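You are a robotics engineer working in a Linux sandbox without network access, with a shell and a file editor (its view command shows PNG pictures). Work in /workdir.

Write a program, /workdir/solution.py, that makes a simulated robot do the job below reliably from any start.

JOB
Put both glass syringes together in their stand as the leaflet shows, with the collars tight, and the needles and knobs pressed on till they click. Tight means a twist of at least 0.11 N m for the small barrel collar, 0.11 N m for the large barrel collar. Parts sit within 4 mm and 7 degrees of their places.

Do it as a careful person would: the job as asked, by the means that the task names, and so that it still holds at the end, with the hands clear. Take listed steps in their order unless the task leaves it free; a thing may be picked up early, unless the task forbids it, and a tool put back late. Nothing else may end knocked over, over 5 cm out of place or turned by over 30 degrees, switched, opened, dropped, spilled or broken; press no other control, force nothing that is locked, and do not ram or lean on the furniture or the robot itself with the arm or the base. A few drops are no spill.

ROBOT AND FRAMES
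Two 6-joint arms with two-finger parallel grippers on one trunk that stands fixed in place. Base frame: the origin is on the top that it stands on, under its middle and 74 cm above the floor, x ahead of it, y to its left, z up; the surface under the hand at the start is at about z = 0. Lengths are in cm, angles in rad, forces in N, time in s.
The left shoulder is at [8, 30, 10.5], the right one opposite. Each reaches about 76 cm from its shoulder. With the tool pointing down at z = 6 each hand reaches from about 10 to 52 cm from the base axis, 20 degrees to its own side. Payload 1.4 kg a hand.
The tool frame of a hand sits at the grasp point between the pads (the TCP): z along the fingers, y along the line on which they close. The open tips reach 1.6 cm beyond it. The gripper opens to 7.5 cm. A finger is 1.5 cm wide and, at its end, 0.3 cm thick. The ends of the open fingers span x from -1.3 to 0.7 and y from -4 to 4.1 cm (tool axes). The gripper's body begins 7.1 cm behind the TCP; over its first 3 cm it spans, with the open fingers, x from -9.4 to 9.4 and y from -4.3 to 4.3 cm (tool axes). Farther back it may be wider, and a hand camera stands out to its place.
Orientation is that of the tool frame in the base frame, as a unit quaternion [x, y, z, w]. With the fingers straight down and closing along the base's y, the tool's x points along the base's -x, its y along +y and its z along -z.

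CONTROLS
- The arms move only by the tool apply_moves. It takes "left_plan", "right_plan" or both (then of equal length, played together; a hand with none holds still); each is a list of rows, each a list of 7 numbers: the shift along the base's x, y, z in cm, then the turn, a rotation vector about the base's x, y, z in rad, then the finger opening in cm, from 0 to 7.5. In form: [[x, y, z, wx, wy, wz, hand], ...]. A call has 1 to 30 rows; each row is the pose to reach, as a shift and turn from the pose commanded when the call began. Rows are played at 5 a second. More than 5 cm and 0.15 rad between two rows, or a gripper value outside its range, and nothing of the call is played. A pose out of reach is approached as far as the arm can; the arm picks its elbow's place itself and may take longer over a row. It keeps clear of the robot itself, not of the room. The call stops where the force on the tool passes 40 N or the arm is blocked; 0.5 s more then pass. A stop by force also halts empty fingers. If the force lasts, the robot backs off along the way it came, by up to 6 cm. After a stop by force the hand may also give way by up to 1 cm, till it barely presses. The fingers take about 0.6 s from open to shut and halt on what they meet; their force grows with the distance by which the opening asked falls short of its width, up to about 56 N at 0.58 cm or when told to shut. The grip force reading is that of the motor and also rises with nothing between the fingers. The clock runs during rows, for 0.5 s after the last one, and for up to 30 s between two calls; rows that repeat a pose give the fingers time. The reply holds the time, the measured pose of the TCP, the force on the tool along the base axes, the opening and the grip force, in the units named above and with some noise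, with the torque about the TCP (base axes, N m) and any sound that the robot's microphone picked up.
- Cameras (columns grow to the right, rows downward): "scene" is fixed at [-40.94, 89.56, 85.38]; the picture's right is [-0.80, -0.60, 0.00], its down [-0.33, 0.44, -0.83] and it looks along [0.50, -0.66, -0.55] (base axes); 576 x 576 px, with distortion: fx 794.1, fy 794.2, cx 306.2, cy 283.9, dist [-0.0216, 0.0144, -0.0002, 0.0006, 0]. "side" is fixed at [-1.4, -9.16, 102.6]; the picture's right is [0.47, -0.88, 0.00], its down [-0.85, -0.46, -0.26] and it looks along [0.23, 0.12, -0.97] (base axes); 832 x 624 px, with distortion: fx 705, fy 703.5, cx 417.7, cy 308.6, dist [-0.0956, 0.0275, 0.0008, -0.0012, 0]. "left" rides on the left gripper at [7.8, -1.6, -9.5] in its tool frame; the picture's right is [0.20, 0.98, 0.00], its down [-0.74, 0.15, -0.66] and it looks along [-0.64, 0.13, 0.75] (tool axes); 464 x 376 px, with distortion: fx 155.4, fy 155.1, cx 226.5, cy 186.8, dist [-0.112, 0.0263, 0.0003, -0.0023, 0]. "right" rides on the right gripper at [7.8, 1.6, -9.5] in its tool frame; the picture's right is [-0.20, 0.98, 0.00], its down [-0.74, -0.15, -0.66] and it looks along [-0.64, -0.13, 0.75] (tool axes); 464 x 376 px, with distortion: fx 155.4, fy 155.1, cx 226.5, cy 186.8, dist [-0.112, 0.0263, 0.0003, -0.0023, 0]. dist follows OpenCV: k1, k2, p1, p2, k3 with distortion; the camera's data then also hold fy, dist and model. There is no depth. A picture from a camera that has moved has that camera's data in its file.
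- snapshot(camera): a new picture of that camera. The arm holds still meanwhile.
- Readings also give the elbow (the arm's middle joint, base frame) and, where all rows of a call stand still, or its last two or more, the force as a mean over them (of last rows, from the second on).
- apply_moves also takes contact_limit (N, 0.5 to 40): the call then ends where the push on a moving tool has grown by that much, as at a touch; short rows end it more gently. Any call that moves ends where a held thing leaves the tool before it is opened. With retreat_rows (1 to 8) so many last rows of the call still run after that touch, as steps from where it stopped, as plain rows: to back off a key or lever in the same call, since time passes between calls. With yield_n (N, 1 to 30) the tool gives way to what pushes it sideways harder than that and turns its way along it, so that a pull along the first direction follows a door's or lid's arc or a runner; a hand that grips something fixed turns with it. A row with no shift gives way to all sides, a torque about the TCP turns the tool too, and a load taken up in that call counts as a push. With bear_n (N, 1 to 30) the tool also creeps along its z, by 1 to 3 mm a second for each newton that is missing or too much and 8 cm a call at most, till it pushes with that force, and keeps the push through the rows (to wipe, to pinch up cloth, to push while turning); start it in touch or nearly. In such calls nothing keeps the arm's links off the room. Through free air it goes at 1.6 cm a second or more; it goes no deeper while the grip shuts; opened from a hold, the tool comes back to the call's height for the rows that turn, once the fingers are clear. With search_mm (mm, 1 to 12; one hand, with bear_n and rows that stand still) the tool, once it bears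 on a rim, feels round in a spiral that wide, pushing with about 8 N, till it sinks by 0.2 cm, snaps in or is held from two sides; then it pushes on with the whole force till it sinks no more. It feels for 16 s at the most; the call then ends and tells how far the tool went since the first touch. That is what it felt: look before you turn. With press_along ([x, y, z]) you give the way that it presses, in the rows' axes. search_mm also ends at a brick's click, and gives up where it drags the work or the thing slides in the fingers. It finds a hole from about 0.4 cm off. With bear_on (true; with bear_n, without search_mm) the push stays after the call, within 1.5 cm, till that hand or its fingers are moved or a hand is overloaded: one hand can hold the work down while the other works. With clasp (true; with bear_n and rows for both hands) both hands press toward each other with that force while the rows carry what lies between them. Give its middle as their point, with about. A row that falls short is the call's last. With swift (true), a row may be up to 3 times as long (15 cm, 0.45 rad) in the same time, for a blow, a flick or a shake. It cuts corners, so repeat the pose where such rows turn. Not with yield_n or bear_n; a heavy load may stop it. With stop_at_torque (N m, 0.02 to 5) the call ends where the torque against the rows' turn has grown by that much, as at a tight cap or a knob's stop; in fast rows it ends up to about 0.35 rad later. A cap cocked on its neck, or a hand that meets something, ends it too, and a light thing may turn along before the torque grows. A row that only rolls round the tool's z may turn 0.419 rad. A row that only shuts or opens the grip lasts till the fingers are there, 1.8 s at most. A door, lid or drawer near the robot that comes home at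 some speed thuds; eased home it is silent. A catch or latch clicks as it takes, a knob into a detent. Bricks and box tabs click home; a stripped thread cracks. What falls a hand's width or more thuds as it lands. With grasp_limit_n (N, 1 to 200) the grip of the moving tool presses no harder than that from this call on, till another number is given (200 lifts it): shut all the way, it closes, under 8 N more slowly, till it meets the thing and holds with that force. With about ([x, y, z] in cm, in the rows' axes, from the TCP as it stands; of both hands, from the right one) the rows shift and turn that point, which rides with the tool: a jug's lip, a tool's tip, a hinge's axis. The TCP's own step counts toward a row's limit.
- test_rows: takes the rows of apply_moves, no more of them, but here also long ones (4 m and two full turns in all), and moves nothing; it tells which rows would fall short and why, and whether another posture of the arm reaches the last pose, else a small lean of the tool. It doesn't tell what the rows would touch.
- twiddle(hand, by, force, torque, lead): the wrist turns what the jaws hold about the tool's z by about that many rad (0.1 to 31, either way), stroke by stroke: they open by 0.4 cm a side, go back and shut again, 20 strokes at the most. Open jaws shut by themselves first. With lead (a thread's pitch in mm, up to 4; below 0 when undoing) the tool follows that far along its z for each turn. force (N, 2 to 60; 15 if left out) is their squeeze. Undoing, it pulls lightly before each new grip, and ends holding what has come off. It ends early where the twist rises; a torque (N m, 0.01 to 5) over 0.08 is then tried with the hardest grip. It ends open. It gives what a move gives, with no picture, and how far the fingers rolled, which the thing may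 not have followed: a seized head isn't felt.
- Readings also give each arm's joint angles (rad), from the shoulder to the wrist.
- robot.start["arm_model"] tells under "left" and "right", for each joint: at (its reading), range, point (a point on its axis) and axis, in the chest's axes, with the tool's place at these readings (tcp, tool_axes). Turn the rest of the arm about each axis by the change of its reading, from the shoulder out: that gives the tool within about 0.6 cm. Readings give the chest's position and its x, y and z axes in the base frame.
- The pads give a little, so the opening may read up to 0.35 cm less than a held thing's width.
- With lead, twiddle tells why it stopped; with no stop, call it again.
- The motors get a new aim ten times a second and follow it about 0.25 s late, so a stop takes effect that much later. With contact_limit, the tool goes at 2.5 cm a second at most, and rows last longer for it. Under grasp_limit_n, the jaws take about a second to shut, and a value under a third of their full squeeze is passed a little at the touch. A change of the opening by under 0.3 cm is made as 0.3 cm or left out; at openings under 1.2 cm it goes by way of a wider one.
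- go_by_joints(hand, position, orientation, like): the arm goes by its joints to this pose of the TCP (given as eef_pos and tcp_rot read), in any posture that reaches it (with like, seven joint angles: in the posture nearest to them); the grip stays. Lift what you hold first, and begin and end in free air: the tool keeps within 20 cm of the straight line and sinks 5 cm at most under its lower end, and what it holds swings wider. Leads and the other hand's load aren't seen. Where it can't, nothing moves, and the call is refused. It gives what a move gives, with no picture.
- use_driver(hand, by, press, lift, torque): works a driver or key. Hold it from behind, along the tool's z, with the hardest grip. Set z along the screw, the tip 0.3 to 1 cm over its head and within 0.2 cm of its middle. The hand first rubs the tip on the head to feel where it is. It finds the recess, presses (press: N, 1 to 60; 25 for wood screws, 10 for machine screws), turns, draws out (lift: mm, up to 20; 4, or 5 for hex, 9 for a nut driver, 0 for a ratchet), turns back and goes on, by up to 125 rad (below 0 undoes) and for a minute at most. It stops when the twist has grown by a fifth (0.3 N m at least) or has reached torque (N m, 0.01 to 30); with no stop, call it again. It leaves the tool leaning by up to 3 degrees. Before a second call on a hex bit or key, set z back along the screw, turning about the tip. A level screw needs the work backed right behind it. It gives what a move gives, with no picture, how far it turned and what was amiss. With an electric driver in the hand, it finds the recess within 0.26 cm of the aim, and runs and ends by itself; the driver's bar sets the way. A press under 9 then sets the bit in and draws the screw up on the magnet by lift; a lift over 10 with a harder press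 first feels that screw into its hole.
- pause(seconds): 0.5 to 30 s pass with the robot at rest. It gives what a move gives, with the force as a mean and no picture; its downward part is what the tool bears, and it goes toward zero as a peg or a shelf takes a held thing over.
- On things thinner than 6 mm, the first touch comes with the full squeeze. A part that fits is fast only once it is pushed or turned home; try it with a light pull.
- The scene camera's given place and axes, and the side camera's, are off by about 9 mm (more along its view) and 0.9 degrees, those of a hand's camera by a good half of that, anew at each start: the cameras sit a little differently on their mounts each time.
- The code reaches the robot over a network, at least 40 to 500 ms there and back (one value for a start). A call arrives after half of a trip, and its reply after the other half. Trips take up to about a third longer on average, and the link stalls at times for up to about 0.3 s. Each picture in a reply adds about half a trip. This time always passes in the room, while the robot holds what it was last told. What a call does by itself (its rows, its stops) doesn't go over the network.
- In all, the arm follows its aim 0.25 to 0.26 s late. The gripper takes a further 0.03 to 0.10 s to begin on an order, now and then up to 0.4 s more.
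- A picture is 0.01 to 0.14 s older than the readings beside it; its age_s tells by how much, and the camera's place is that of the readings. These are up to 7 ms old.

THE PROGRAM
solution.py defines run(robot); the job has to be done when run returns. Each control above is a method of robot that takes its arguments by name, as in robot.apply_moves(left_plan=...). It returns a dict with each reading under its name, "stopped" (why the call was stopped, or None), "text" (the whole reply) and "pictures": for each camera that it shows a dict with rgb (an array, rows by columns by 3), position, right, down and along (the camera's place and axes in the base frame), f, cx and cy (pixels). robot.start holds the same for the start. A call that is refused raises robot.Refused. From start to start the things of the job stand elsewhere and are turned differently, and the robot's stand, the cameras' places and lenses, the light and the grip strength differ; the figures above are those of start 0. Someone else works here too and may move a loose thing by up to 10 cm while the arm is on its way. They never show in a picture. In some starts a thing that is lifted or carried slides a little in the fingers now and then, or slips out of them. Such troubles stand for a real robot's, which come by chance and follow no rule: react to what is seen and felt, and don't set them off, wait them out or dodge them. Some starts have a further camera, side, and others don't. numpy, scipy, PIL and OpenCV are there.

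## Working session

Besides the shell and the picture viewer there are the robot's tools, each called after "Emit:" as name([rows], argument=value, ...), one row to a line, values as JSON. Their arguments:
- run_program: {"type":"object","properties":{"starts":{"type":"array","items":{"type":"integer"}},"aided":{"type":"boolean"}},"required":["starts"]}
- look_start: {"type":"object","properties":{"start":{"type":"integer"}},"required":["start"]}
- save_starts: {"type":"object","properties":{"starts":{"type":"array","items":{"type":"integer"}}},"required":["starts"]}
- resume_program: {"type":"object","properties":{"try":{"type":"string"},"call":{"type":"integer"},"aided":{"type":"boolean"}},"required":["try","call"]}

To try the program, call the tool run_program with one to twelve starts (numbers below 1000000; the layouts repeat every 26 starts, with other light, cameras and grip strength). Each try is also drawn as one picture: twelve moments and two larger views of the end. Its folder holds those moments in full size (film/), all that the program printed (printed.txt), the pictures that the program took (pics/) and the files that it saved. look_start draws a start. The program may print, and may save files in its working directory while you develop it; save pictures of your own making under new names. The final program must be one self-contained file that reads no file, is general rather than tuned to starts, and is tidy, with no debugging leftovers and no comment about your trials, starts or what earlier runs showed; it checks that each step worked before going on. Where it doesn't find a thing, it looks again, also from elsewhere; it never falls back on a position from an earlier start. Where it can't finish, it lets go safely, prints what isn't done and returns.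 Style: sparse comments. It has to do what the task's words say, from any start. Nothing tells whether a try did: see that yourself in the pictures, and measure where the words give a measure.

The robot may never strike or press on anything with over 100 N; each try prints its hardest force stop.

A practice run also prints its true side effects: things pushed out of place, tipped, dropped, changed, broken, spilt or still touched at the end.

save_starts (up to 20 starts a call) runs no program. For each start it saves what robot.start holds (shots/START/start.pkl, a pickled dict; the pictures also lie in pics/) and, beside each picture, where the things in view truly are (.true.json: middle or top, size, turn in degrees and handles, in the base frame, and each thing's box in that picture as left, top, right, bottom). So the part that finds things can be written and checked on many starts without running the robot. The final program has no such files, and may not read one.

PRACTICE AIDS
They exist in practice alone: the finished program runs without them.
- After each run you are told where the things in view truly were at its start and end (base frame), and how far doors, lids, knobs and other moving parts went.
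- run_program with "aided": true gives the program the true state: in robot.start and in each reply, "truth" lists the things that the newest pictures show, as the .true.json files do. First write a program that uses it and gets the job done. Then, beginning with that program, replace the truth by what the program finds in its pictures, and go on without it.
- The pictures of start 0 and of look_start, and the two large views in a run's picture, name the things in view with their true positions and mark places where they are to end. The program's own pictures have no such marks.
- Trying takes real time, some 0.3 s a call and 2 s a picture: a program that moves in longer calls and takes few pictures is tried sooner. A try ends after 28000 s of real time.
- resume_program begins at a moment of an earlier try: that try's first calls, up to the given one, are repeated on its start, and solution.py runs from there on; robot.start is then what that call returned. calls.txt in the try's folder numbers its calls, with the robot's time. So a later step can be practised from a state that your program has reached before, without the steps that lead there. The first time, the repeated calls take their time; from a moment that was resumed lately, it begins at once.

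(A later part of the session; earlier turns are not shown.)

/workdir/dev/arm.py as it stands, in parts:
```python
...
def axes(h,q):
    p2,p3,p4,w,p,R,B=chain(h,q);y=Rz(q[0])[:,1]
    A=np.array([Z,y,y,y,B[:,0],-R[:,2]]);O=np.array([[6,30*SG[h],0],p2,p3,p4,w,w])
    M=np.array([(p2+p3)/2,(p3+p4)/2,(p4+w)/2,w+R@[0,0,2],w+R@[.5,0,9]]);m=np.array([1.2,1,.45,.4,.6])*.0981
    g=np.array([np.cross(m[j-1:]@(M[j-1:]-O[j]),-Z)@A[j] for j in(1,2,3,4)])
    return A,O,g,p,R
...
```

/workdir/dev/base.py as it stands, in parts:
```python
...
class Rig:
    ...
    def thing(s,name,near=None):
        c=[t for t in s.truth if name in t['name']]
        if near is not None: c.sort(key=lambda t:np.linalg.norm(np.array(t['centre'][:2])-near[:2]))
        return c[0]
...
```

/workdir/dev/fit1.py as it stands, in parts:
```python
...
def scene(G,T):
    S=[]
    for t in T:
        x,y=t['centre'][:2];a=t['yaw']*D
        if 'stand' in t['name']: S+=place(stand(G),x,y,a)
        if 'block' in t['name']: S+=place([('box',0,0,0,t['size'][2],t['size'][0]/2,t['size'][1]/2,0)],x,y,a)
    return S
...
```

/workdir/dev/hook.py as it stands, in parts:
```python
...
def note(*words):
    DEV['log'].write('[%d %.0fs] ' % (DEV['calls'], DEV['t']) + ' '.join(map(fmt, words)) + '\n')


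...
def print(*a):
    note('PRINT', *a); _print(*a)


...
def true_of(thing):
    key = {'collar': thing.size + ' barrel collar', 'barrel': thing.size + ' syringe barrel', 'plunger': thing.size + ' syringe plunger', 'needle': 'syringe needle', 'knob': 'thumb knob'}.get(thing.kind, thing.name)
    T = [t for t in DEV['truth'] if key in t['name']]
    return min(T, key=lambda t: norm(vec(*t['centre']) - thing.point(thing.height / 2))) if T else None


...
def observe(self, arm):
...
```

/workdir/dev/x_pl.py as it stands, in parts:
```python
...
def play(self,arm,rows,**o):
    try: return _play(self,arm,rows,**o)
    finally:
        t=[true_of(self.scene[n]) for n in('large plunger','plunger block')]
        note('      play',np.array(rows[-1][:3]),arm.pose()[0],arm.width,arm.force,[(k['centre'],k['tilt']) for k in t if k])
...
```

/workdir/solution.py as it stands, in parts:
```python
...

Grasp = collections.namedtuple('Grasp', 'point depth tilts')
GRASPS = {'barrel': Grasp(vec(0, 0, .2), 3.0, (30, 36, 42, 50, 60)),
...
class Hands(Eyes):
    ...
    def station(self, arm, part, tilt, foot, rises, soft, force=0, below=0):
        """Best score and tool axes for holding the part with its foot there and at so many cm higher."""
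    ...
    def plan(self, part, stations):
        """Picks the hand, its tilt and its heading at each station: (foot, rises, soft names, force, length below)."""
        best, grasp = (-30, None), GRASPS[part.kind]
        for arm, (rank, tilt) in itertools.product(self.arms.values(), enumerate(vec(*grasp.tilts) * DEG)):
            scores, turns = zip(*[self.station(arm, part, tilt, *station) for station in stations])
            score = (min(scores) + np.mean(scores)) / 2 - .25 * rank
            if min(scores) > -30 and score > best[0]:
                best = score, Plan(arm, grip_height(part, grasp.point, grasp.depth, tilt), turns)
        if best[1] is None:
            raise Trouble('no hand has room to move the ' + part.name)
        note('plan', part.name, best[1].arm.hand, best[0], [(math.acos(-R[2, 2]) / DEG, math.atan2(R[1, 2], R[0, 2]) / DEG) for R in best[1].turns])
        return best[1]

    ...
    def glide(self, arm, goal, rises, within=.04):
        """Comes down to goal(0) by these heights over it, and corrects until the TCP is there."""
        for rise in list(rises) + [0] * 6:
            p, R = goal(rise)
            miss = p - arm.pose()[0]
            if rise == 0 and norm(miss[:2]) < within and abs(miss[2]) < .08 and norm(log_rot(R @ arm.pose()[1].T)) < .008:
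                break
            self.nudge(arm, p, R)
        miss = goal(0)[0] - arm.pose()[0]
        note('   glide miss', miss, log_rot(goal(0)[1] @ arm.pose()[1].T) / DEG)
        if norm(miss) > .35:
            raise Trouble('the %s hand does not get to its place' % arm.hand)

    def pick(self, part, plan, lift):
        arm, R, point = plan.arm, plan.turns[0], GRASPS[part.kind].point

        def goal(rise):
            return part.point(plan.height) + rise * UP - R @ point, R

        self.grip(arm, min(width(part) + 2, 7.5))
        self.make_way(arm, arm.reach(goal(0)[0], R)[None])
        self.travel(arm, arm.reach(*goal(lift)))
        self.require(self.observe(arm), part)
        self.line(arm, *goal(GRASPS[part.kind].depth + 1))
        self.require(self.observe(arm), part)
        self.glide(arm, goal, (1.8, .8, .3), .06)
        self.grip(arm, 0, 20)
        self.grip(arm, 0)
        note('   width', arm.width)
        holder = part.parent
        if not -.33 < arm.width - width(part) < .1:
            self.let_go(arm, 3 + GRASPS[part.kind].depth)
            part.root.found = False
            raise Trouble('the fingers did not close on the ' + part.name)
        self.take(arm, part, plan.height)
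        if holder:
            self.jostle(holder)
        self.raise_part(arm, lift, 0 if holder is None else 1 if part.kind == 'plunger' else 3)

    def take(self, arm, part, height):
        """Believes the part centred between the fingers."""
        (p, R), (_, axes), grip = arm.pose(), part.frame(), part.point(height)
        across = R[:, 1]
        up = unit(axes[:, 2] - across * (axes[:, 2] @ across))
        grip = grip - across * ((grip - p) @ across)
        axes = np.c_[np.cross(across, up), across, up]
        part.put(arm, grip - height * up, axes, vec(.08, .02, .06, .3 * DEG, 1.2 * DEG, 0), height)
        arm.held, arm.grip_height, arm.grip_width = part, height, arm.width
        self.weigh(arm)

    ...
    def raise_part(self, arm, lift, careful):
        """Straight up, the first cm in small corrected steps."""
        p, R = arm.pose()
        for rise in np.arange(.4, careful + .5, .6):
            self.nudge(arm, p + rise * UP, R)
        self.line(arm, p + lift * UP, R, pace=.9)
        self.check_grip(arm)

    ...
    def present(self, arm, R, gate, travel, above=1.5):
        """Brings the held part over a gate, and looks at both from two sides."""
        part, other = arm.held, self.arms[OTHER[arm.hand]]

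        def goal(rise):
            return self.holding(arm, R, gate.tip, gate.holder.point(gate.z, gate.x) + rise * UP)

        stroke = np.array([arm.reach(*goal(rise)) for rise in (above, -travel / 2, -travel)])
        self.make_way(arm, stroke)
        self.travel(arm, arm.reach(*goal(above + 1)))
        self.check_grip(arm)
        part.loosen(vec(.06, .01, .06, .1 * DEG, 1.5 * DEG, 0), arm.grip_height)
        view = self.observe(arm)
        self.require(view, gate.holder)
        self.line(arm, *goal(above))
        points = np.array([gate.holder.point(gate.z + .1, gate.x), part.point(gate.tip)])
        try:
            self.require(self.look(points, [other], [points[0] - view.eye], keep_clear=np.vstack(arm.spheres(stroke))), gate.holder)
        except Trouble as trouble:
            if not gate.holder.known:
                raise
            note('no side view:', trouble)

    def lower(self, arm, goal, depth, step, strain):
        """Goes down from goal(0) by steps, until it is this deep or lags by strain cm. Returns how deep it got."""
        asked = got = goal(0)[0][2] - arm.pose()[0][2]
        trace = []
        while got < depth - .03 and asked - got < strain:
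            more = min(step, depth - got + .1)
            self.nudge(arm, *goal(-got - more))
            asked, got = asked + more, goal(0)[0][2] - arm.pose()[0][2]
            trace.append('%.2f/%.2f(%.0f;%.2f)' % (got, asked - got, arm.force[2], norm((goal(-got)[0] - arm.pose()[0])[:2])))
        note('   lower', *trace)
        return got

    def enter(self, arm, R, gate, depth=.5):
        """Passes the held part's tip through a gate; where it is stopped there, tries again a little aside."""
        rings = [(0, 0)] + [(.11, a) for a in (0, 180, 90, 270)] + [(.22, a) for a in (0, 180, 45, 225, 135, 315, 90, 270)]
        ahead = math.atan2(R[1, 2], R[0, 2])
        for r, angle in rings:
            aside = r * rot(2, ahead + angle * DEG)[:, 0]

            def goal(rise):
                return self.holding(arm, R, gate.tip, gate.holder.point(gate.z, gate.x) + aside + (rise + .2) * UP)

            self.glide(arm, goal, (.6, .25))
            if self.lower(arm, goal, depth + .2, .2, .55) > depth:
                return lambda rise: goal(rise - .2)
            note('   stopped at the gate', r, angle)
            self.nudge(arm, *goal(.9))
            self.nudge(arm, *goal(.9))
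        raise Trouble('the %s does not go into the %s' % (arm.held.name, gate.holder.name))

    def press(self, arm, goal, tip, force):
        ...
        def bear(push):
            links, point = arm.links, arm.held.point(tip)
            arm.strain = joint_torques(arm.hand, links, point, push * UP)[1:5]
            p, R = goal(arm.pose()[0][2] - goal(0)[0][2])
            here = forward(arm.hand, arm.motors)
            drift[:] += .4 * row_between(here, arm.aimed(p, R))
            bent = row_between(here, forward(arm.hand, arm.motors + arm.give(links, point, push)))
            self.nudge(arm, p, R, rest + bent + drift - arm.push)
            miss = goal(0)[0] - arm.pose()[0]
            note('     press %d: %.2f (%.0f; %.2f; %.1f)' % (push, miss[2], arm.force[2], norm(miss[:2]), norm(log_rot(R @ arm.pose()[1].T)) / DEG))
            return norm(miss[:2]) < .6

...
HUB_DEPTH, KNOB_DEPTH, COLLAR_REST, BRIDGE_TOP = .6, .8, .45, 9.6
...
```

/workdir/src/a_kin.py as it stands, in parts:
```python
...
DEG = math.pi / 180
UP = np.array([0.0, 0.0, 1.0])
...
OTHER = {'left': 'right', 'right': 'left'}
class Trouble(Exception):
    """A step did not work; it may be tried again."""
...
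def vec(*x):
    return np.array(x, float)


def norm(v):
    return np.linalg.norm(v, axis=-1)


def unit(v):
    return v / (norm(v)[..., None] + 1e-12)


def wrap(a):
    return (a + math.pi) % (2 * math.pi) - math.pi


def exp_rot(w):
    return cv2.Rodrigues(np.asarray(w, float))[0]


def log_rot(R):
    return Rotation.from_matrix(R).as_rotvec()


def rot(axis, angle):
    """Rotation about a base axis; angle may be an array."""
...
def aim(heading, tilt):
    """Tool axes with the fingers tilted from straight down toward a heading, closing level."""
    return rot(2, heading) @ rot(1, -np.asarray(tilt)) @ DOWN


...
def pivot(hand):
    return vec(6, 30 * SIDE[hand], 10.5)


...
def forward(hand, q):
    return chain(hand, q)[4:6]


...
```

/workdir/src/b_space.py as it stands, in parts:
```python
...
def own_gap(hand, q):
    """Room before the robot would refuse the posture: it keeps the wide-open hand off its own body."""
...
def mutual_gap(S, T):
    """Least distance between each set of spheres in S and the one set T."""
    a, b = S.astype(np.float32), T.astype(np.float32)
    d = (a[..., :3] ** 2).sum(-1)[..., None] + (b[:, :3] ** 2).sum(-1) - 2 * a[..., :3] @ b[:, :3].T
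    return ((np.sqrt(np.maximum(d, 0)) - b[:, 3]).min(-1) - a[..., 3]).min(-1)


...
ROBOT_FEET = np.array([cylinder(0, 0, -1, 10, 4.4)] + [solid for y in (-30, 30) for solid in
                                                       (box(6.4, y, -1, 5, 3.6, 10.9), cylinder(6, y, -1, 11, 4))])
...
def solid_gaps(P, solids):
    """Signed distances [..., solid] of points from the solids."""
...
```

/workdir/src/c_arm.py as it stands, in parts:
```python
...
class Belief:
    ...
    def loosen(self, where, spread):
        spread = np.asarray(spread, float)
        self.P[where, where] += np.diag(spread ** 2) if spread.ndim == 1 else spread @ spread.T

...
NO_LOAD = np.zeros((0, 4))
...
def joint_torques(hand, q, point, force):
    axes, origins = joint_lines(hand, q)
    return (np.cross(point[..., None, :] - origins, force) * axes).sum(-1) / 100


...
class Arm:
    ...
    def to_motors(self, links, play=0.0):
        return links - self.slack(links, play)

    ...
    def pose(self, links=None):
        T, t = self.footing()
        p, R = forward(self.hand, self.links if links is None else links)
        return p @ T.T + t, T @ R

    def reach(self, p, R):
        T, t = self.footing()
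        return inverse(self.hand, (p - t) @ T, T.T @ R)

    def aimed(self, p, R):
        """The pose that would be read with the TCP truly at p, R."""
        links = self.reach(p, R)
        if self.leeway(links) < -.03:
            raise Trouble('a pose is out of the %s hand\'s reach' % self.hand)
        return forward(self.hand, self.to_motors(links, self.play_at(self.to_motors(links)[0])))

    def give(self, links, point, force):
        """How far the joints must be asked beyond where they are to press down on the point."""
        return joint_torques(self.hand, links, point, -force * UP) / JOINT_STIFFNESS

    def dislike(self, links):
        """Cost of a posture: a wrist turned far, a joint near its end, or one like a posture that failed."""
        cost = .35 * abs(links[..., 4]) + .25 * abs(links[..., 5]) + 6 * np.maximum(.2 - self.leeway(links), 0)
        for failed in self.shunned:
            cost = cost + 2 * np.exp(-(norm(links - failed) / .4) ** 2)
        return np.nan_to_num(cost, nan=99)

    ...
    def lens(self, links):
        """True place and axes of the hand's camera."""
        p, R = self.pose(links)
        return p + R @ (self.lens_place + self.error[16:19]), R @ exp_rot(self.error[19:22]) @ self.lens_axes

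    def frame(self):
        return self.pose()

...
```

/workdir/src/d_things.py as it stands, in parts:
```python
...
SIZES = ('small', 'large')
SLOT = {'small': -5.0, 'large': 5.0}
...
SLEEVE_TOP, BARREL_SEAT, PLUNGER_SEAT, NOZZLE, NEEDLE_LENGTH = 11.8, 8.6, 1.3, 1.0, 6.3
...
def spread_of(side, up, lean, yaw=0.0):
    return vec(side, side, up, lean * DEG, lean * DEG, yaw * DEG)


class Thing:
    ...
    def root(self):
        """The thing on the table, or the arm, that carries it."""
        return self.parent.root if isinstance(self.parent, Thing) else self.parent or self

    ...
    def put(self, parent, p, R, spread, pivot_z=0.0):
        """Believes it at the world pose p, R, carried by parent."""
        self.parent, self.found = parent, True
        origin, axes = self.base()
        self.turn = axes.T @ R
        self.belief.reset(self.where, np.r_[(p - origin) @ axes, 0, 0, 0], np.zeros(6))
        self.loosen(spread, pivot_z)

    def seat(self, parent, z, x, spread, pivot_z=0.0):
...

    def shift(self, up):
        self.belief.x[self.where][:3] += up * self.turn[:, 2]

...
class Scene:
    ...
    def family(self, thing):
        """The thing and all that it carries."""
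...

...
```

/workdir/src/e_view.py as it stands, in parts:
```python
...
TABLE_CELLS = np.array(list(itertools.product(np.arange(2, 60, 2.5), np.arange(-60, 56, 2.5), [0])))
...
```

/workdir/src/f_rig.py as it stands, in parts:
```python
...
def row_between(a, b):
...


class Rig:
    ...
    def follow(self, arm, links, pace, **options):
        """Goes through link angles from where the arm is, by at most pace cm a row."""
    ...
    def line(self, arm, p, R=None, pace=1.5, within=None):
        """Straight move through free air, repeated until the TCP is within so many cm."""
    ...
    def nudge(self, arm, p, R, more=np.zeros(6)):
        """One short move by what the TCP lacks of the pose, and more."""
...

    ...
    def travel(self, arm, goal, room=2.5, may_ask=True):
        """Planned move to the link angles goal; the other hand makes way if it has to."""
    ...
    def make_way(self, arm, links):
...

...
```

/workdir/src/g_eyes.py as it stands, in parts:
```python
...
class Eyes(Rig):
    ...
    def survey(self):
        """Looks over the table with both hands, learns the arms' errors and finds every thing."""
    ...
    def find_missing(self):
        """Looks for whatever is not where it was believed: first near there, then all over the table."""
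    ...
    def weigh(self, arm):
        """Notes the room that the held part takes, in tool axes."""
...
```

View /workdir/v/a.jpg

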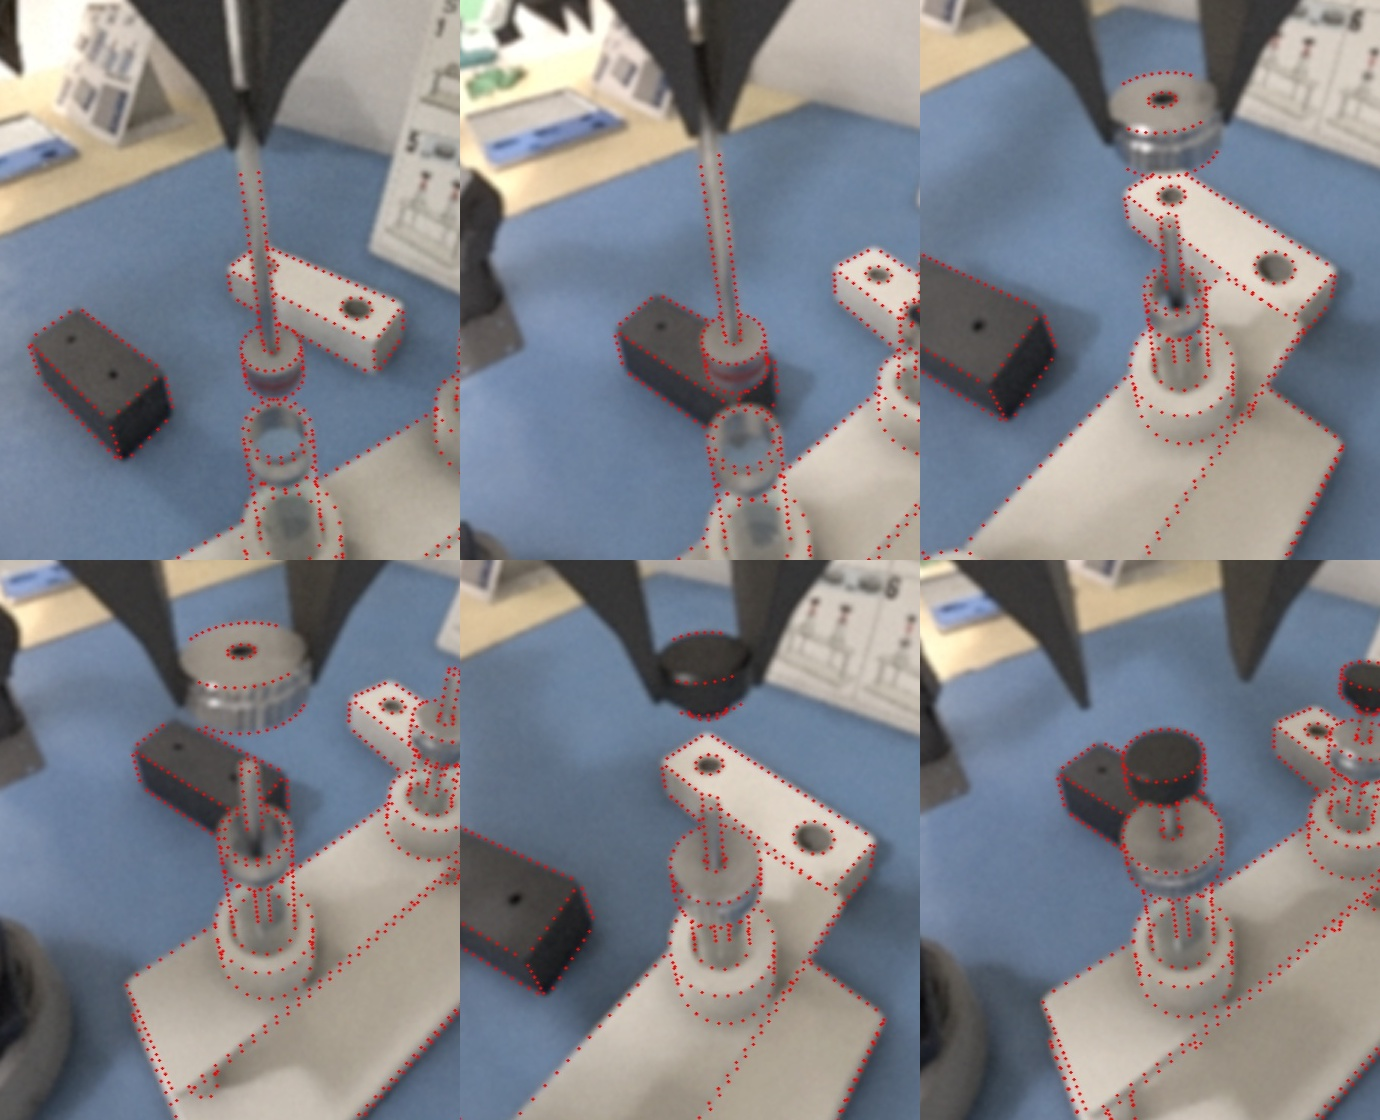

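```bash
cd /workdir; cat > src/h_hands.py <<'E'


# ---------------------------------------------------------------- picking up and putting in

Grasp = collections.namedtuple('Grasp', 'point depth tilts')
GRASPS = {'barrel': Grasp(vec(0, 0, .2), 3.0, (30, 36, 42, 50, 60)),
          'plunger': Grasp(vec(0, 0, .4), 2.5, (30, 36, 42, 50, 60)),
          'collar': Grasp(vec(.1, 0, .9), 1.08, (22, 27, 33, 40, 46)),
          'knob': Grasp(vec(.1, 0, .9), 1.25, (22, 27, 33, 40, 46))}
HEADINGS = np.arange(0, 360, 7.5) * DEG
# A place for a part's foot, the height it comes down from, what it may touch, how hard it presses, what hangs under it.
Station = collections.namedtuple('Station', 'foot lift soft force below', defaults=(0, 0))
# The point `tip` up a part's axis is to pass the point z, x of a holder.
Gate = collections.namedtuple('Gate', 'part tip holder z x', defaults=(0,))


def width(part):
    return .5 if part.kind == 'plunger' else 2 * part.opaque[0, 6]


def fits(arm, part):
    return -.28 < arm.width - width(part) < .1


def grip_height(part, tilt, spare=0.0):
    """Where on the part's axis the grasp point lies when the fingertips reach their depth under its top."""
    grasp = GRASPS[part.kind]
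    tips = max(.45 * math.sin(tilt) + 1.6 * math.cos(tilt), .85 * math.sin(tilt) + 1.2 * math.cos(tilt))
    return part.height - grasp.depth + spare + tips + (aim(0, tilt) @ grasp.point)[2]


def heading_of(R):
    return math.atan2(-R[0, 1], R[1, 1])


class Hands(Eyes):
    def names(self, thing):
        return [t.name for t in self.scene.family(thing)]

    def rate(self, arm, part, tilt, height, station):
        """Best score and tool axes for holding the part at a station."""
        point, R = GRASPS[part.kind].point, aim(HEADINGS, tilt)
        p = station.foot + (height + vec(0, station.lift))[:, None, None] * UP - R @ point
        links = arm.reach(p, np.broadcast_to(R, p.shape + (3,)))
        load = np.array([(*(point + (z - height) * aim(0, tilt)[2]), part.solids[:, 6].max() if z > 0 else .4)
                         for z in np.arange(.5 - station.below, part.height)])
        gap = self.space(arm, station.soft, self.names(part), alone=True).gap(links, width(part) + 2, load).min(0)
        score = 1.5 * np.minimum(gap, 2) - arm.dislike(links).max(0)
        if station.force:
            pressing = np.nan_to_num(links[0] + arm.give(links[0], station.foot, station.force))
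            score -= arm.dislike(pressing) + 4 * np.maximum(1.2 - own_gap(arm.hand, arm.to_motors(pressing)), 0)
        score[gap < .3] = -50
        return score.max(), R[score.argmax()]

    def plan(self, part, stations):
        """Picks the hand, its tilt and its axes at each station."""
        if isinstance(part.parent, Arm):
            grips = [(part.parent, *part.parent.hold_on_part(), 0)]
        else:
            grips = [(arm, tilt, grip_height(part, tilt), .25 * rank) for arm in self.arms.values()
                     for rank, tilt in enumerate(vec(*GRASPS[part.kind].tilts) * DEG)]
        best = -30, None
        for arm, tilt, height, cost in grips:
            scores, turns = zip(*[self.rate(arm, part, tilt, height, station) for station in stations])
            score = (min(scores) + np.mean(scores)) / 2 - cost
            if min(scores) > -30 and score > best[0]:
                best = score, (arm, height, turns)
        if best[1] is None:
            raise Trouble('no hand has room to move the ' + part.name)
        note('plan', part.name, best[1][0].hand, best[0], [(math.acos(-R[2, 2]) / DEG, heading_of(R) / DEG) for R in best[1][2]])
        return best[1]

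    def fetch(self, part, *stations):
        """Gets the part into a hand that can take it to the stations; returns the hand and its axes at each."""
        if isinstance(part.parent, Arm):
            try:
                arm, _, turns = self.plan(part, stations)
                return arm, *turns
            except Trouble:
                self.put_back(part.parent)
        source = self.source(part)
        arm, height, turns = self.plan(part, (source, *stations))
        self.pick(arm, part, height, turns[0], source)
        return arm, *turns[1:]

    def source(self, part):
        """The station at which a part is lifted out."""
        below = part.point(0)[2] - min(t.point(0)[2] for t in self.scene.family(part))
        if part.parent is None:
            return Station(part.point(0), 5, ['table'])
        top = part.parent.point(part.parent.height)[2]
        return Station(part.point(0), max(top - part.point(-below)[2] + 2, 4.5), self.names(part.root) + ['table'], 0, below)

    def glide(self, arm, goal, rises, within=.04):
        """Comes down to goal(0) by these heights over it, and corrects until the TCP is there."""
        rest = arm.push[2]
        for rise in list(rises) + [0] * 6:
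            p, R = goal(rise)
            miss = p - arm.pose()[0]
            if rise == 0 and norm(miss[:2]) < within and abs(miss[2]) < .1 and norm(log_rot(R @ arm.pose()[1].T)) < .008:
                break
            self.nudge(arm, p, R)
            if rest - arm.push[2] > 1.1:
                self.ease(arm, rest)
                raise Blocked('the %s hand met something' % arm.hand)
        miss = goal(0)[0] - arm.pose()[0]
        note('   glide miss', miss, log_rot(goal(0)[1] @ arm.pose()[1].T) / DEG, 'lag', rest - arm.push[2])
        if norm(miss) > .4:
            self.ease(arm, rest)
            raise Blocked('the %s hand does not get to its place' % arm.hand)

    def ease(self, arm, rest):
        """Takes back what the hand has been asked to go down beyond where it is."""
        self.nudge(arm, *arm.pose(), np.r_[0, 0, max(rest - arm.push[2], 0), 0, 0, 0])

    def close_on(self, arm, part):
        self.grip(arm, 0, 20)
        self.grip(arm, 0)
        note('   width', arm.width)
        return fits(arm, part)

    def pick(self, arm, part, height, R, source):
        grasp = GRASPS[part.kind]

        def goal(rise):
            return part.point(height) + rise * UP - R @ grasp.point, R

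        self.grip(arm, width(part) + 2)
        self.make_way(arm, arm.reach(*goal(0))[None])
        self.travel(arm, arm.reach(*goal(min(source.lift, 6))))
        self.observe([arm], part)
        self.line(arm, *goal(grasp.depth + 1))
        self.observe([arm], part)
        self.glide(arm, goal, (1.8, .8, .3), .06)
        if not self.close_on(arm, part):
            twin = self.scene[OTHER[part.size] + ' ' + part.kind]
            if part.parent is twin.parent is None and fits(arm, twin):
                part.swap(twin)
            else:
                part.root.found = False
            self.let_go(arm, grasp.depth + 2)
            raise Trouble('the fingers did not close on the ' + part.name)
        self.take(arm, part, height)
        self.raise_part(arm, source.lift, source.lift - 1.5 if part.home else 0)

    def take(self, arm, part, height):
        """Believes the part centred between the fingers."""
        (p, R), (foot, axes), grip = arm.pose(), part.frame(), part.point(height)
        part.home = part.parent
        if part.home:
            part.home_x, _, part.home_z = (foot - part.home.point(0)) @ part.home.frame()[1]
            self.jostle(part.home)
        across = R[:, 1]
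        up = unit(axes[:, 2] - across * (axes[:, 2] @ across))
        grip = grip - across * ((grip - p) @ across)
        part.put(arm, grip - height * up, np.c_[np.cross(across, up), across, up], vec(.08, .02, .06, .3 * DEG, 1.2 * DEG, 0), height)
        arm.held, arm.grip_width = part, arm.width
        self.weigh(arm)

    def jostle(self, thing):
        thing.root.loosen(spread_of(.15, 0, 0, 1))

    def raise_part(self, arm, lift, careful):
        """Straight up, the first cm in small corrected steps."""
        p, R = arm.pose()
        for rise in np.arange(.4, careful, .7):
            self.nudge(arm, p + rise * UP, R)
        self.line(arm, p + lift * UP, R, pace=.9)

    def let_go(self, arm, rise, spare=1.6):
        arm.held, arm.load = None, NO_LOAD
        self.grip(arm, min(arm.width + spare, 7.5))
        p, R = arm.pose()
        self.nudge(arm, p + .6 * UP, R)
        self.line(arm, p + rise * UP, R)

    def through(self, arm, R, gate, aside=np.zeros(3)):
        """For a height over the gate: the TCP's pose, near the axes R, at which the held part stands upright there."""
        def goal(rise):
            p0, R0 = arm.pose()
            level = exp_rot(np.cross(R @ R0.T @ arm.held.frame()[1][:, 2], UP)) @ R
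            place = gate.holder.point(gate.z, gate.x) + aside + rise * UP
            return place - level @ R0.T @ (gate.part.point(gate.tip) - p0), level
        return goal

    def present(self, arm, R, gate, depth, above=2.2):
        """Brings the held part over a gate, and the other hand to where it sees both from the side."""
        other, goal = self.arms[OTHER[arm.hand]], self.through(arm, R, gate)
        stroke = np.array([arm.reach(*goal(rise)) for rise in np.linspace(above, -depth, 4)])
        self.make_way(arm, stroke)
        self.travel(arm, arm.reach(*goal(above)))
        self.watchers = [arm]
        self.observe(self.watchers, gate.holder)
        points = np.array([gate.holder.point(gate.z, gate.x), gate.part.point(gate.tip)])
        try:
            self.face(points, [other], [points[0] - arm.lens(arm.links)[0]], keep_clear=np.vstack(arm.spheres(stroke)))
            self.watchers = [other, arm]
        except Trouble as trouble:
            note('no side view:', trouble)
        self.observe(self.watchers, gate.holder)

    def lower(self, arm, goal, depth, step, strain):
        """Goes down from goal(0) by steps, until it is this deep or lags by strain cm. Returns how deep it got."""
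        rest, got = arm.push[2], goal(0)[0][2] - arm.pose()[0][2]
        trace = []
        while got < depth - .03 and rest - arm.push[2] < strain:
            self.nudge(arm, *goal(-got - min(step, depth - got + .1)))
            got = goal(0)[0][2] - arm.pose()[0][2]
            trace.append('%.2f/%.2f(%.0f;%.2f)' % (got, rest - arm.push[2], arm.force[2], norm((goal(-got)[0] - arm.pose()[0])[:2])))
        note('   lower', *trace)
        if got < depth - .03:
            self.ease(arm, rest)
        return got

    def enter(self, arm, R, gate, depth):
        """Passes a tip this deep through a gate; where it is stopped, looks again and tries a little aside."""
        rings = [(0, 0)] * 2 + [(r, a) for r in (.12, .24) for a in (0, 180, 90, 270)]
        for r, angle in rings:
            goal = self.through(arm, R, gate, r * rot(2, heading_of(R) + angle * DEG)[:, 0])
            try:
                self.glide(arm, lambda rise: goal(rise + .25), (.5,))
                if self.lower(arm, goal, depth, .2, .8) > depth - .15:
                    return goal
            except Blocked as trouble:
                note('   ', trouble)
            note('   stopped at the gate', r, angle)
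            self.raise_part(arm, 1.2, 1)
            self.observe(self.watchers, gate.holder)
        raise Trouble('the %s does not go into the %s' % (gate.part.name, gate.holder.name))

    def put_in(self, arm, R, gate, rest):
        """Sinks the held part through the gate till its foot rests at that height of the holder, and lets go."""
        part, full = gate.part, gate.z - gate.tip - rest
        goal = self.enter(arm, R, gate, min(.5, full - .1))
        self.lower(arm, goal, full - .3, .5, 1.1)
        if abs(self.lower(arm, goal, full + .5, .25, .55) - full) > .35:
            raise Trouble('the %s does not go home in the %s' % (part.name, gate.holder.name))
        part.seat(gate.holder, rest, gate.x, spread_of(.04, .08, 1), gate.tip + .6)
        self.jostle(gate.holder)
        self.let_go(arm, 5)

    def put_back(self, arm):
        """Returns the held part to its holder, or to a free place on the table."""
        part = arm.held
        if part.home is None:
            return self.set_down(arm)
        below = part.point(0)[2] - min(t.point(0)[2] for t in self.scene.family(part))
        lift = part.home.height - part.home_z + below + 2.2
        _, _, (R,) = self.plan(part, [Station(part.home.point(part.home_z, part.home_x), lift, self.names(part.home.root), 0, below)])
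        self.return_to(arm, R, part.home, part.home_z, part.home_x)

    def return_to(self, arm, R, holder, z, x):
        """Puts the held barrel or plunger into a hole of a block or the stand."""
        part, *hanging = self.scene.family(arm.held)
        gate = Gate(part, NOZZLE * (part.kind == 'barrel'), holder, holder.height, x)
        if hanging:
            self.present(arm, R, Gate(hanging[0], 0, holder, holder.height, x), 9)
            self.enter(arm, R, Gate(hanging[0], 0, holder, BRIDGE_TOP, x), .6)
        else:
            self.present(arm, R, gate, 2.2, 2 + gate.tip)
        self.put_in(arm, R, gate, z)

    def set_down(self, arm):
        part = arm.held
        solids = np.vstack([s for name, s in self.scene.solids().items() if name != 'table'] + [ROBOT_FEET])
        room = np.minimum(solid_gaps(TABLE_CELLS + UP, solids).min(1), 7) - .15 * norm(TABLE_CELLS - pivot(arm.hand) * [5, .8, 0])
        foot = TABLE_CELLS[room.argmax()]
        _, _, (R,) = self.plan(part, [Station(foot, 4, ['table'])])
        goal = self.through(arm, R, Gate(part, 0, Spot(foot), 0))
        self.travel(arm, arm.reach(*goal(4)))
        self.line(arm, *goal(1.2))
        self.lower(arm, goal, 1, .25, .55)
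        part.put(None, part.point(0) * [1, 1, 0], np.eye(3), spread_of(.2, 0, 0))
        self.let_go(arm, 5)

    def press(self, arm, goal, tip, deepest):
        """Presses straight down ever harder till a click, and eases off. Tells if it clicked."""
        rest, drift, heard = arm.push.copy(), np.zeros(6), len(self.sounds)

        def bear(push):
            links, point = arm.links, arm.held.point(tip)
            arm.strain = joint_torques(arm.hand, links, point, push * UP)[1:5]
            p, R = goal(arm.pose()[0][2] - goal(0)[0][2])
            here = forward(arm.hand, arm.motors)
            drift[:] += .4 * row_between(here, arm.aimed(p, R))
            bent = row_between(here, forward(arm.hand, arm.motors + arm.give(links, point, push)))
            self.nudge(arm, p, R, rest + bent + drift - arm.push)
            miss = goal(0)[0] - arm.pose()[0]
            note('     press %d: %.2f (%.0f; %.2f; %.1f)' % (push, miss[2], arm.force[2], norm(miss[:2]), norm(log_rot(R @ arm.pose()[1].T)) / DEG))
            return norm(miss[:2]) < .6 and miss[2] < deepest

        def clicked():
            return any('snap' in sound or 'click' in sound for sound in self.sounds[heard:])

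        try:
            for push in range(3, 34, 3):
                if not bear(push) or clicked():
                    break
            bear(push / 2)
            bear(0)
        except Dropped:
            raise
        except Trouble as trouble:
            note('   press ended:', trouble)
            self.ease(arm, rest[2])
        finally:
            arm.strain = np.zeros(4)
        return clicked()

    def click_on(self, arm, R, gate, depth):
        """Presses the held part on to a push fit, at most three times."""
        for _ in range(3):
            goal = self.through(arm, R, gate)
            try:
                self.glide(arm, lambda rise: goal(rise + .25), (.5,))
                self.lower(arm, goal, depth + .3, .2, .5)
                if self.press(arm, goal, gate.tip, depth + .8):
                    return
            except Blocked as trouble:
                note('   ', trouble)
            self.raise_part(arm, depth + 1.2, 2)
            self.observe(self.watchers, gate.holder)
        raise Trouble('the %s did not click on to the %s' % (gate.part.name, gate.holder.name))
E
cat > src/h_screw.py <<'E'


# ---------------------------------------------------------------- screwing with two hands

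HOLD_POINT, HOLD_HEIGHT, PITCH = vec(0, 0, .85), 4.45, .15
HOME_TWIST, SLIP_TWIST = .21, .13
Screwing = collections.namedtuple('Screwing', 'holder hold turner tilt first last')


def hold_pose(barrel, R, back=0.0):
    return barrel.point(HOLD_HEIGHT) - R @ (HOLD_POINT + back * UP) + .25 * max(back - 2, 0) * UP, R


def turn_pose(collar, heading, tilt, rise=0.0):
    R = aim(heading, tilt)
    return collar.point(grip_height(collar, tilt, .15)) + rise * UP - R @ GRASPS['collar'].point, R


class Wrists(Hands):
    def plan_screwing(self, barrel, collar):
        """Picks the hand that holds the barrel, and the longest stroke beside it for the hand that turns."""
        best, soft = (-30, None), self.names(barrel)
        for holder in self.arms.values():
            turner = self.arms[OTHER[holder.hand]]
            strokes, space = [], self.space(turner, soft, alone=True)
            for tilt in vec(35, 27, 43, 51) * DEG:
                links = np.array([turner.reach(*turn_pose(collar, HEADINGS, tilt, rise)) for rise in (-.3, 5)])
                gap = space.gap(links, width(collar) + 1.6, leeway=.06).min(0)
                strokes.append((tilt, gap > .5, turner.spheres(links[:, gap > .5], width(collar) + .9),
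                                np.minimum(gap, 2) - turner.dislike(links).max(0) - abs(tilt - 35 * DEG)))
            space = self.space(holder, soft + ['stand'], alone=True)
            for tilt in vec(84, 92, 76, 68) * DEG:
                R = aim(HEADINGS, tilt)
                links = np.array([holder.reach(*hold_pose(barrel, R, back)) for back in (0, 2.5, 5)])
                gap = space.gap(links, width(barrel) + 1.8, leeway=.05).min(0)
                ease = np.minimum(gap, 2) - holder.dislike(links).max(0) - abs(tilt - 84 * DEG)
                for i, (turn_tilt, free, spheres, turn_ease) in itertools.product(np.flatnonzero(gap > .5), strokes):
                    clear = free.copy()
                    clear[free] = mutual_gap(spheres, holder.spheres(links[0, i], width(barrel))).min(0) > .25
                    for count in range(3, 11):
                        window = (np.arange(len(HEADINGS))[:, None] + np.arange(count + 1)) % len(HEADINGS)
                        score = np.where(clear[window].all(1), ease[i] + turn_ease[window].min(1) + 3 * math.log(count), -99)
                        if score.max() > best[0]:
                            last = HEADINGS[score.argmax()]
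                            best = score.max(), Screwing(holder, R[i], turner, turn_tilt, last + count * HEADINGS[1], last)
        if best[1] is None:
            raise Trouble('the hands have no room to turn the ' + collar.name)
        plan = best[1]
        note('plan screwing', plan.holder.hand, best[0], math.acos(-plan.hold[2, 2]) / DEG, heading_of(plan.hold) / DEG, vec(*plan[3:]) / DEG)
        return plan

    def hold_barrel(self, arm, barrel, R):
        self.grip(arm, width(barrel) + 1.8)
        self.make_way(arm, arm.reach(*hold_pose(barrel, R))[None])
        self.travel(arm, arm.reach(*hold_pose(barrel, R, 5)))
        self.observe([arm], barrel)
        self.line(arm, *hold_pose(barrel, R, 2.5))
        self.observe([arm], barrel)
        self.glide(arm, lambda back: hold_pose(barrel, R, back), (2, 1.2, .5), .06)
        if not self.close_on(arm, barrel):
            barrel.root.found = False
            raise Trouble('the fingers did not close on the ' + barrel.name)

    def stroke_left(self, plan):
        """The angle that the turning hand can still go clockwise."""
        return wrap(heading_of(plan.turner.pose()[1]) - plan.last)

    def swing(self, plan, collar, angle, pace, **options):
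        """Swings the turning hand clockwise about the collar's axis, following the thread while it grips."""
        turner, before, t = plan.turner, self.stroke_left(plan), np.linspace(0, 1, 13)[1:]
        p, R = turn_pose(collar, plan.last + before - t * angle, plan.tilt)
        sink = .1 * angle * t[:, None] * UP * (turner.opening == 0)
        stopped = self.follow(turner, turner.reach(p - sink, R), pace, **options)
        if stopped and 'torque' not in stopped:
            raise Trouble(stopped)
        if turner.opening == 0:
            collar.screwed += before - self.stroke_left(plan)
            collar.shift(np.clip(COLLAR_REST + PITCH * collar.screwed / (2 * math.pi), 0, COLLAR_HOME) * -1
                         + collar.parent.height - (collar.point(0) - collar.parent.point(0))[2])
        return stopped

    def regrip(self, plan, collar, heading):
        self.grip(plan.turner, width(collar) + .9)
        self.swing(plan, collar, wrap(plan.last + self.stroke_left(plan) - heading), 2)
        self.glide(plan.turner, lambda rise: turn_pose(collar, heading, plan.tilt, rise), (), .08)
        idle = plan.holder.torque[2]
        if not self.close_on(plan.turner, collar):
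            raise Trouble('the fingers did not close on the ' + collar.name)
        return idle

    def drive(self, plan, collar):
        """Turns the collar down by strokes, and creeps on where it resists till both wrists feel it home."""
        turner, holder = plan.turner, plan.holder
        idle, free, twists = [self.regrip(plan, collar, plan.first)], [0.0], None
        while collar.screwed < 7 * math.pi:
            if self.stroke_left(plan) < 4 * DEG:
                idle.append(self.regrip(plan, collar, plan.first))
            if twists is None:
                if self.swing(plan, collar, self.stroke_left(plan), .9, stop_at_torque=.15):
                    twists = []
                else:
                    free.append(turner.torque[2])
                note('   stroke', collar.screwed / DEG, turner.torque[2], holder.torque[2], turner.force, holder.force, [true_of(t)['yaw'] for t in (collar.parent, collar)], true_of(collar)['centre'][2])
                continue
            before, step = self.stroke_left(plan), -1.5 * DEG * UP
            self.play(turner, [np.r_[np.cross(step, turner.pose()[0] - collar.point(1)), step]] * 3)
            collar.screwed += before - self.stroke_left(plan)
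            twists.append((turner.torque[2] - np.median(free) + np.median(idle) - holder.torque[2]) / 2)
            note('     creep', collar.screwed / DEG, twists[-1], turner.torque[2], holder.torque[2], [true_of(t)['yaw'] for t in (collar.parent, collar)])
            if len(twists) > 2 and np.mean(twists[-3:]) > HOME_TWIST or len(twists) > 30 and np.mean(twists[-10:]) > SLIP_TWIST:
                return
            if len(twists) > 40 or len(twists) > 7 and np.mean(twists[-6:]) < .04:
                twists = None
        raise Trouble('the %s does not get tight' % collar.name)

    def screw(self, barrel, collar):
        plan = self.plan_screwing(barrel, collar)
        turner, holder = plan.turner, plan.holder

        def goal(rise):
            return turn_pose(collar, plan.first, plan.tilt, rise)

        self.hold_barrel(holder, barrel, plan.hold)
        self.grip(turner, width(collar) + 1.6)
        self.travel(turner, turner.reach(*goal(5)), may_ask=False)
        self.observe([turner], collar)
        self.line(turner, *goal(2))
        self.observe([turner], collar)
        self.glide(turner, goal, (1.2, .5), .1)
        self.drive(plan, collar)
        collar.fast = True
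        self.let_go(turner, 5, 1)
        self.withdraw(holder)
E
cat > src/i_job.py <<'E'


# ---------------------------------------------------------------- the job

class Job(Wrists):
    def parts(self, size):
        return [self.scene[size + ' ' + kind] for kind in ('barrel', 'needle', 'plunger', 'collar', 'knob')]

    def sleeve(self, size, below=0.0):
        stand = self.scene['stand']
        return Station(stand.point(BARREL_SEAT, SLOT[size]), 5.4 + below + (below == 0) * .4, ['stand'], 0, below)

    def seat_barrel(self, size):
        barrel, needle = self.parts(size)[:2]
        arm, R = self.fetch(barrel, self.sleeve(size, NEEDLE_OUT * (needle.parent is barrel)))
        self.return_to(arm, R, self.scene['stand'], BARREL_SEAT, SLOT[size])
        self.observe([arm], barrel)

    def fit_needle(self, size):
        barrel, needle = self.parts(size)[:2]
        block = self.scene['needle block']
        arm, R, _ = self.fetch(barrel, Station(needle.point(NEEDLE_OUT), 6, self.names(block), 27, NEEDLE_OUT),
                               self.sleeve(size, NEEDLE_OUT))
        gate = Gate(barrel, 0, needle, NEEDLE_LENGTH)
        self.present(arm, R, gate, 1)
        self.click_on(arm, R, gate, NEEDLE_LENGTH - NEEDLE_OUT)
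        needle.seat(barrel, -NEEDLE_OUT, 0, spread_of(.03, .1, 1.5), NEEDLE_LENGTH)
        self.weigh(arm)
        self.jostle(block)
        self.raise_part(arm, 6, 4)
        self.observe(self.watchers)

    def fit_plunger(self, size):
        barrel, _, plunger = self.parts(size)[:3]
        full = barrel.height - PLUNGER_SEAT
        arm, R = self.fetch(plunger, Station(barrel.point(PLUNGER_SEAT), full + 2.2, self.names(barrel) + ['stand']))
        gate = Gate(plunger, 0, barrel, barrel.height)
        self.present(arm, R, gate, full)
        self.put_in(arm, R, gate, PLUNGER_SEAT)
        self.observe([arm], plunger)

    def place_collar(self, size):
        barrel, _, plunger, collar, _ = self.parts(size)
        rest = barrel.height - COLLAR_REST
        arm, R = self.fetch(collar, Station(barrel.point(rest), 6, self.names(barrel)))
        self.present(arm, R, Gate(collar, 0, plunger, plunger.height), 3.5)
        self.enter(arm, R, Gate(collar, .9, plunger, plunger.height), .6)
        self.put_in(arm, R, Gate(collar, 0, barrel, barrel.height), rest)
        collar.screwed = 0
        self.observe([arm], collar)

    def tighten_collar(self, size):
        barrel, _, _, collar, _ = self.parts(size)
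        self.screw(barrel, collar)

    def fit_knob(self, size):
        barrel, _, plunger, _, knob = self.parts(size)
        rest = plunger.height - KNOB_DEPTH
        arm, R = self.fetch(knob, Station(plunger.point(rest), 3.5, self.names(barrel), 27))
        gate = Gate(knob, 0, plunger, plunger.height)
        self.present(arm, R, gate, 1)
        self.click_on(arm, R, gate, KNOB_DEPTH)
        knob.seat(plunger, rest, 0, spread_of(.03, .15, 1.5), .5)
        self.jostle(barrel)
        self.let_go(arm, 4)
        self.observe([arm], knob)

    def open_steps(self):
        """What is still to do, in the leaflet's order."""
        steps = []
        for size in SIZES:
            barrel, needle, plunger, collar, knob = self.parts(size)
            seated = barrel.parent is self.scene['stand']
            steps += [(0, self.seat_barrel, size)] * (not seated and (needle.parent is barrel or barrel.home is not self.scene['stand']))
            steps += [(1, self.fit_needle, size)] * (needle.parent is not barrel)
            steps += [(2, self.fit_plunger, size)] * (plunger.parent is not barrel)
            steps += [(3, self.place_collar, size)] * (collar.parent is not barrel)
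            steps += [(4, self.tighten_collar, size)] * (not collar.fast)
            steps += [(5, self.fit_knob, size)] * (knob.parent is not plunger)
        return [(step, size) for _, step, size in sorted(steps, key=lambda step: step[0])]

    def recover(self):
        """Brings both hands clear, with whatever they still hold."""
        for arm in sorted(self.arms.values(), key=lambda arm: arm.pose()[1][2, 2]):
            self.withdraw(arm)

    def work(self):
        failures = collections.Counter()
        if not self.scene['leaflet'].found:
            self.survey()
            self.finished('survey')
        while self.open_steps():
            step, size = self.open_steps()[0]
            name = '%s (%s)' % (step.__name__.replace('_', ' '), size)
            try:
                if failures[name]:
                    self.recover()
                self.find_missing()
                step(size)
                self.finished(name)
            except Trouble as trouble:
                print('%s: %s' % (name, trouble))
                failures[name] += 1
                if failures[name] > 4:
                    raise

    def finished(self, name):
        pass


def run(robot):
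    job = Job(robot)
    try:
        job.work()
    except Trouble as trouble:
        print('Not finished: %s' % trouble)
E
```

```text
(no output)
```

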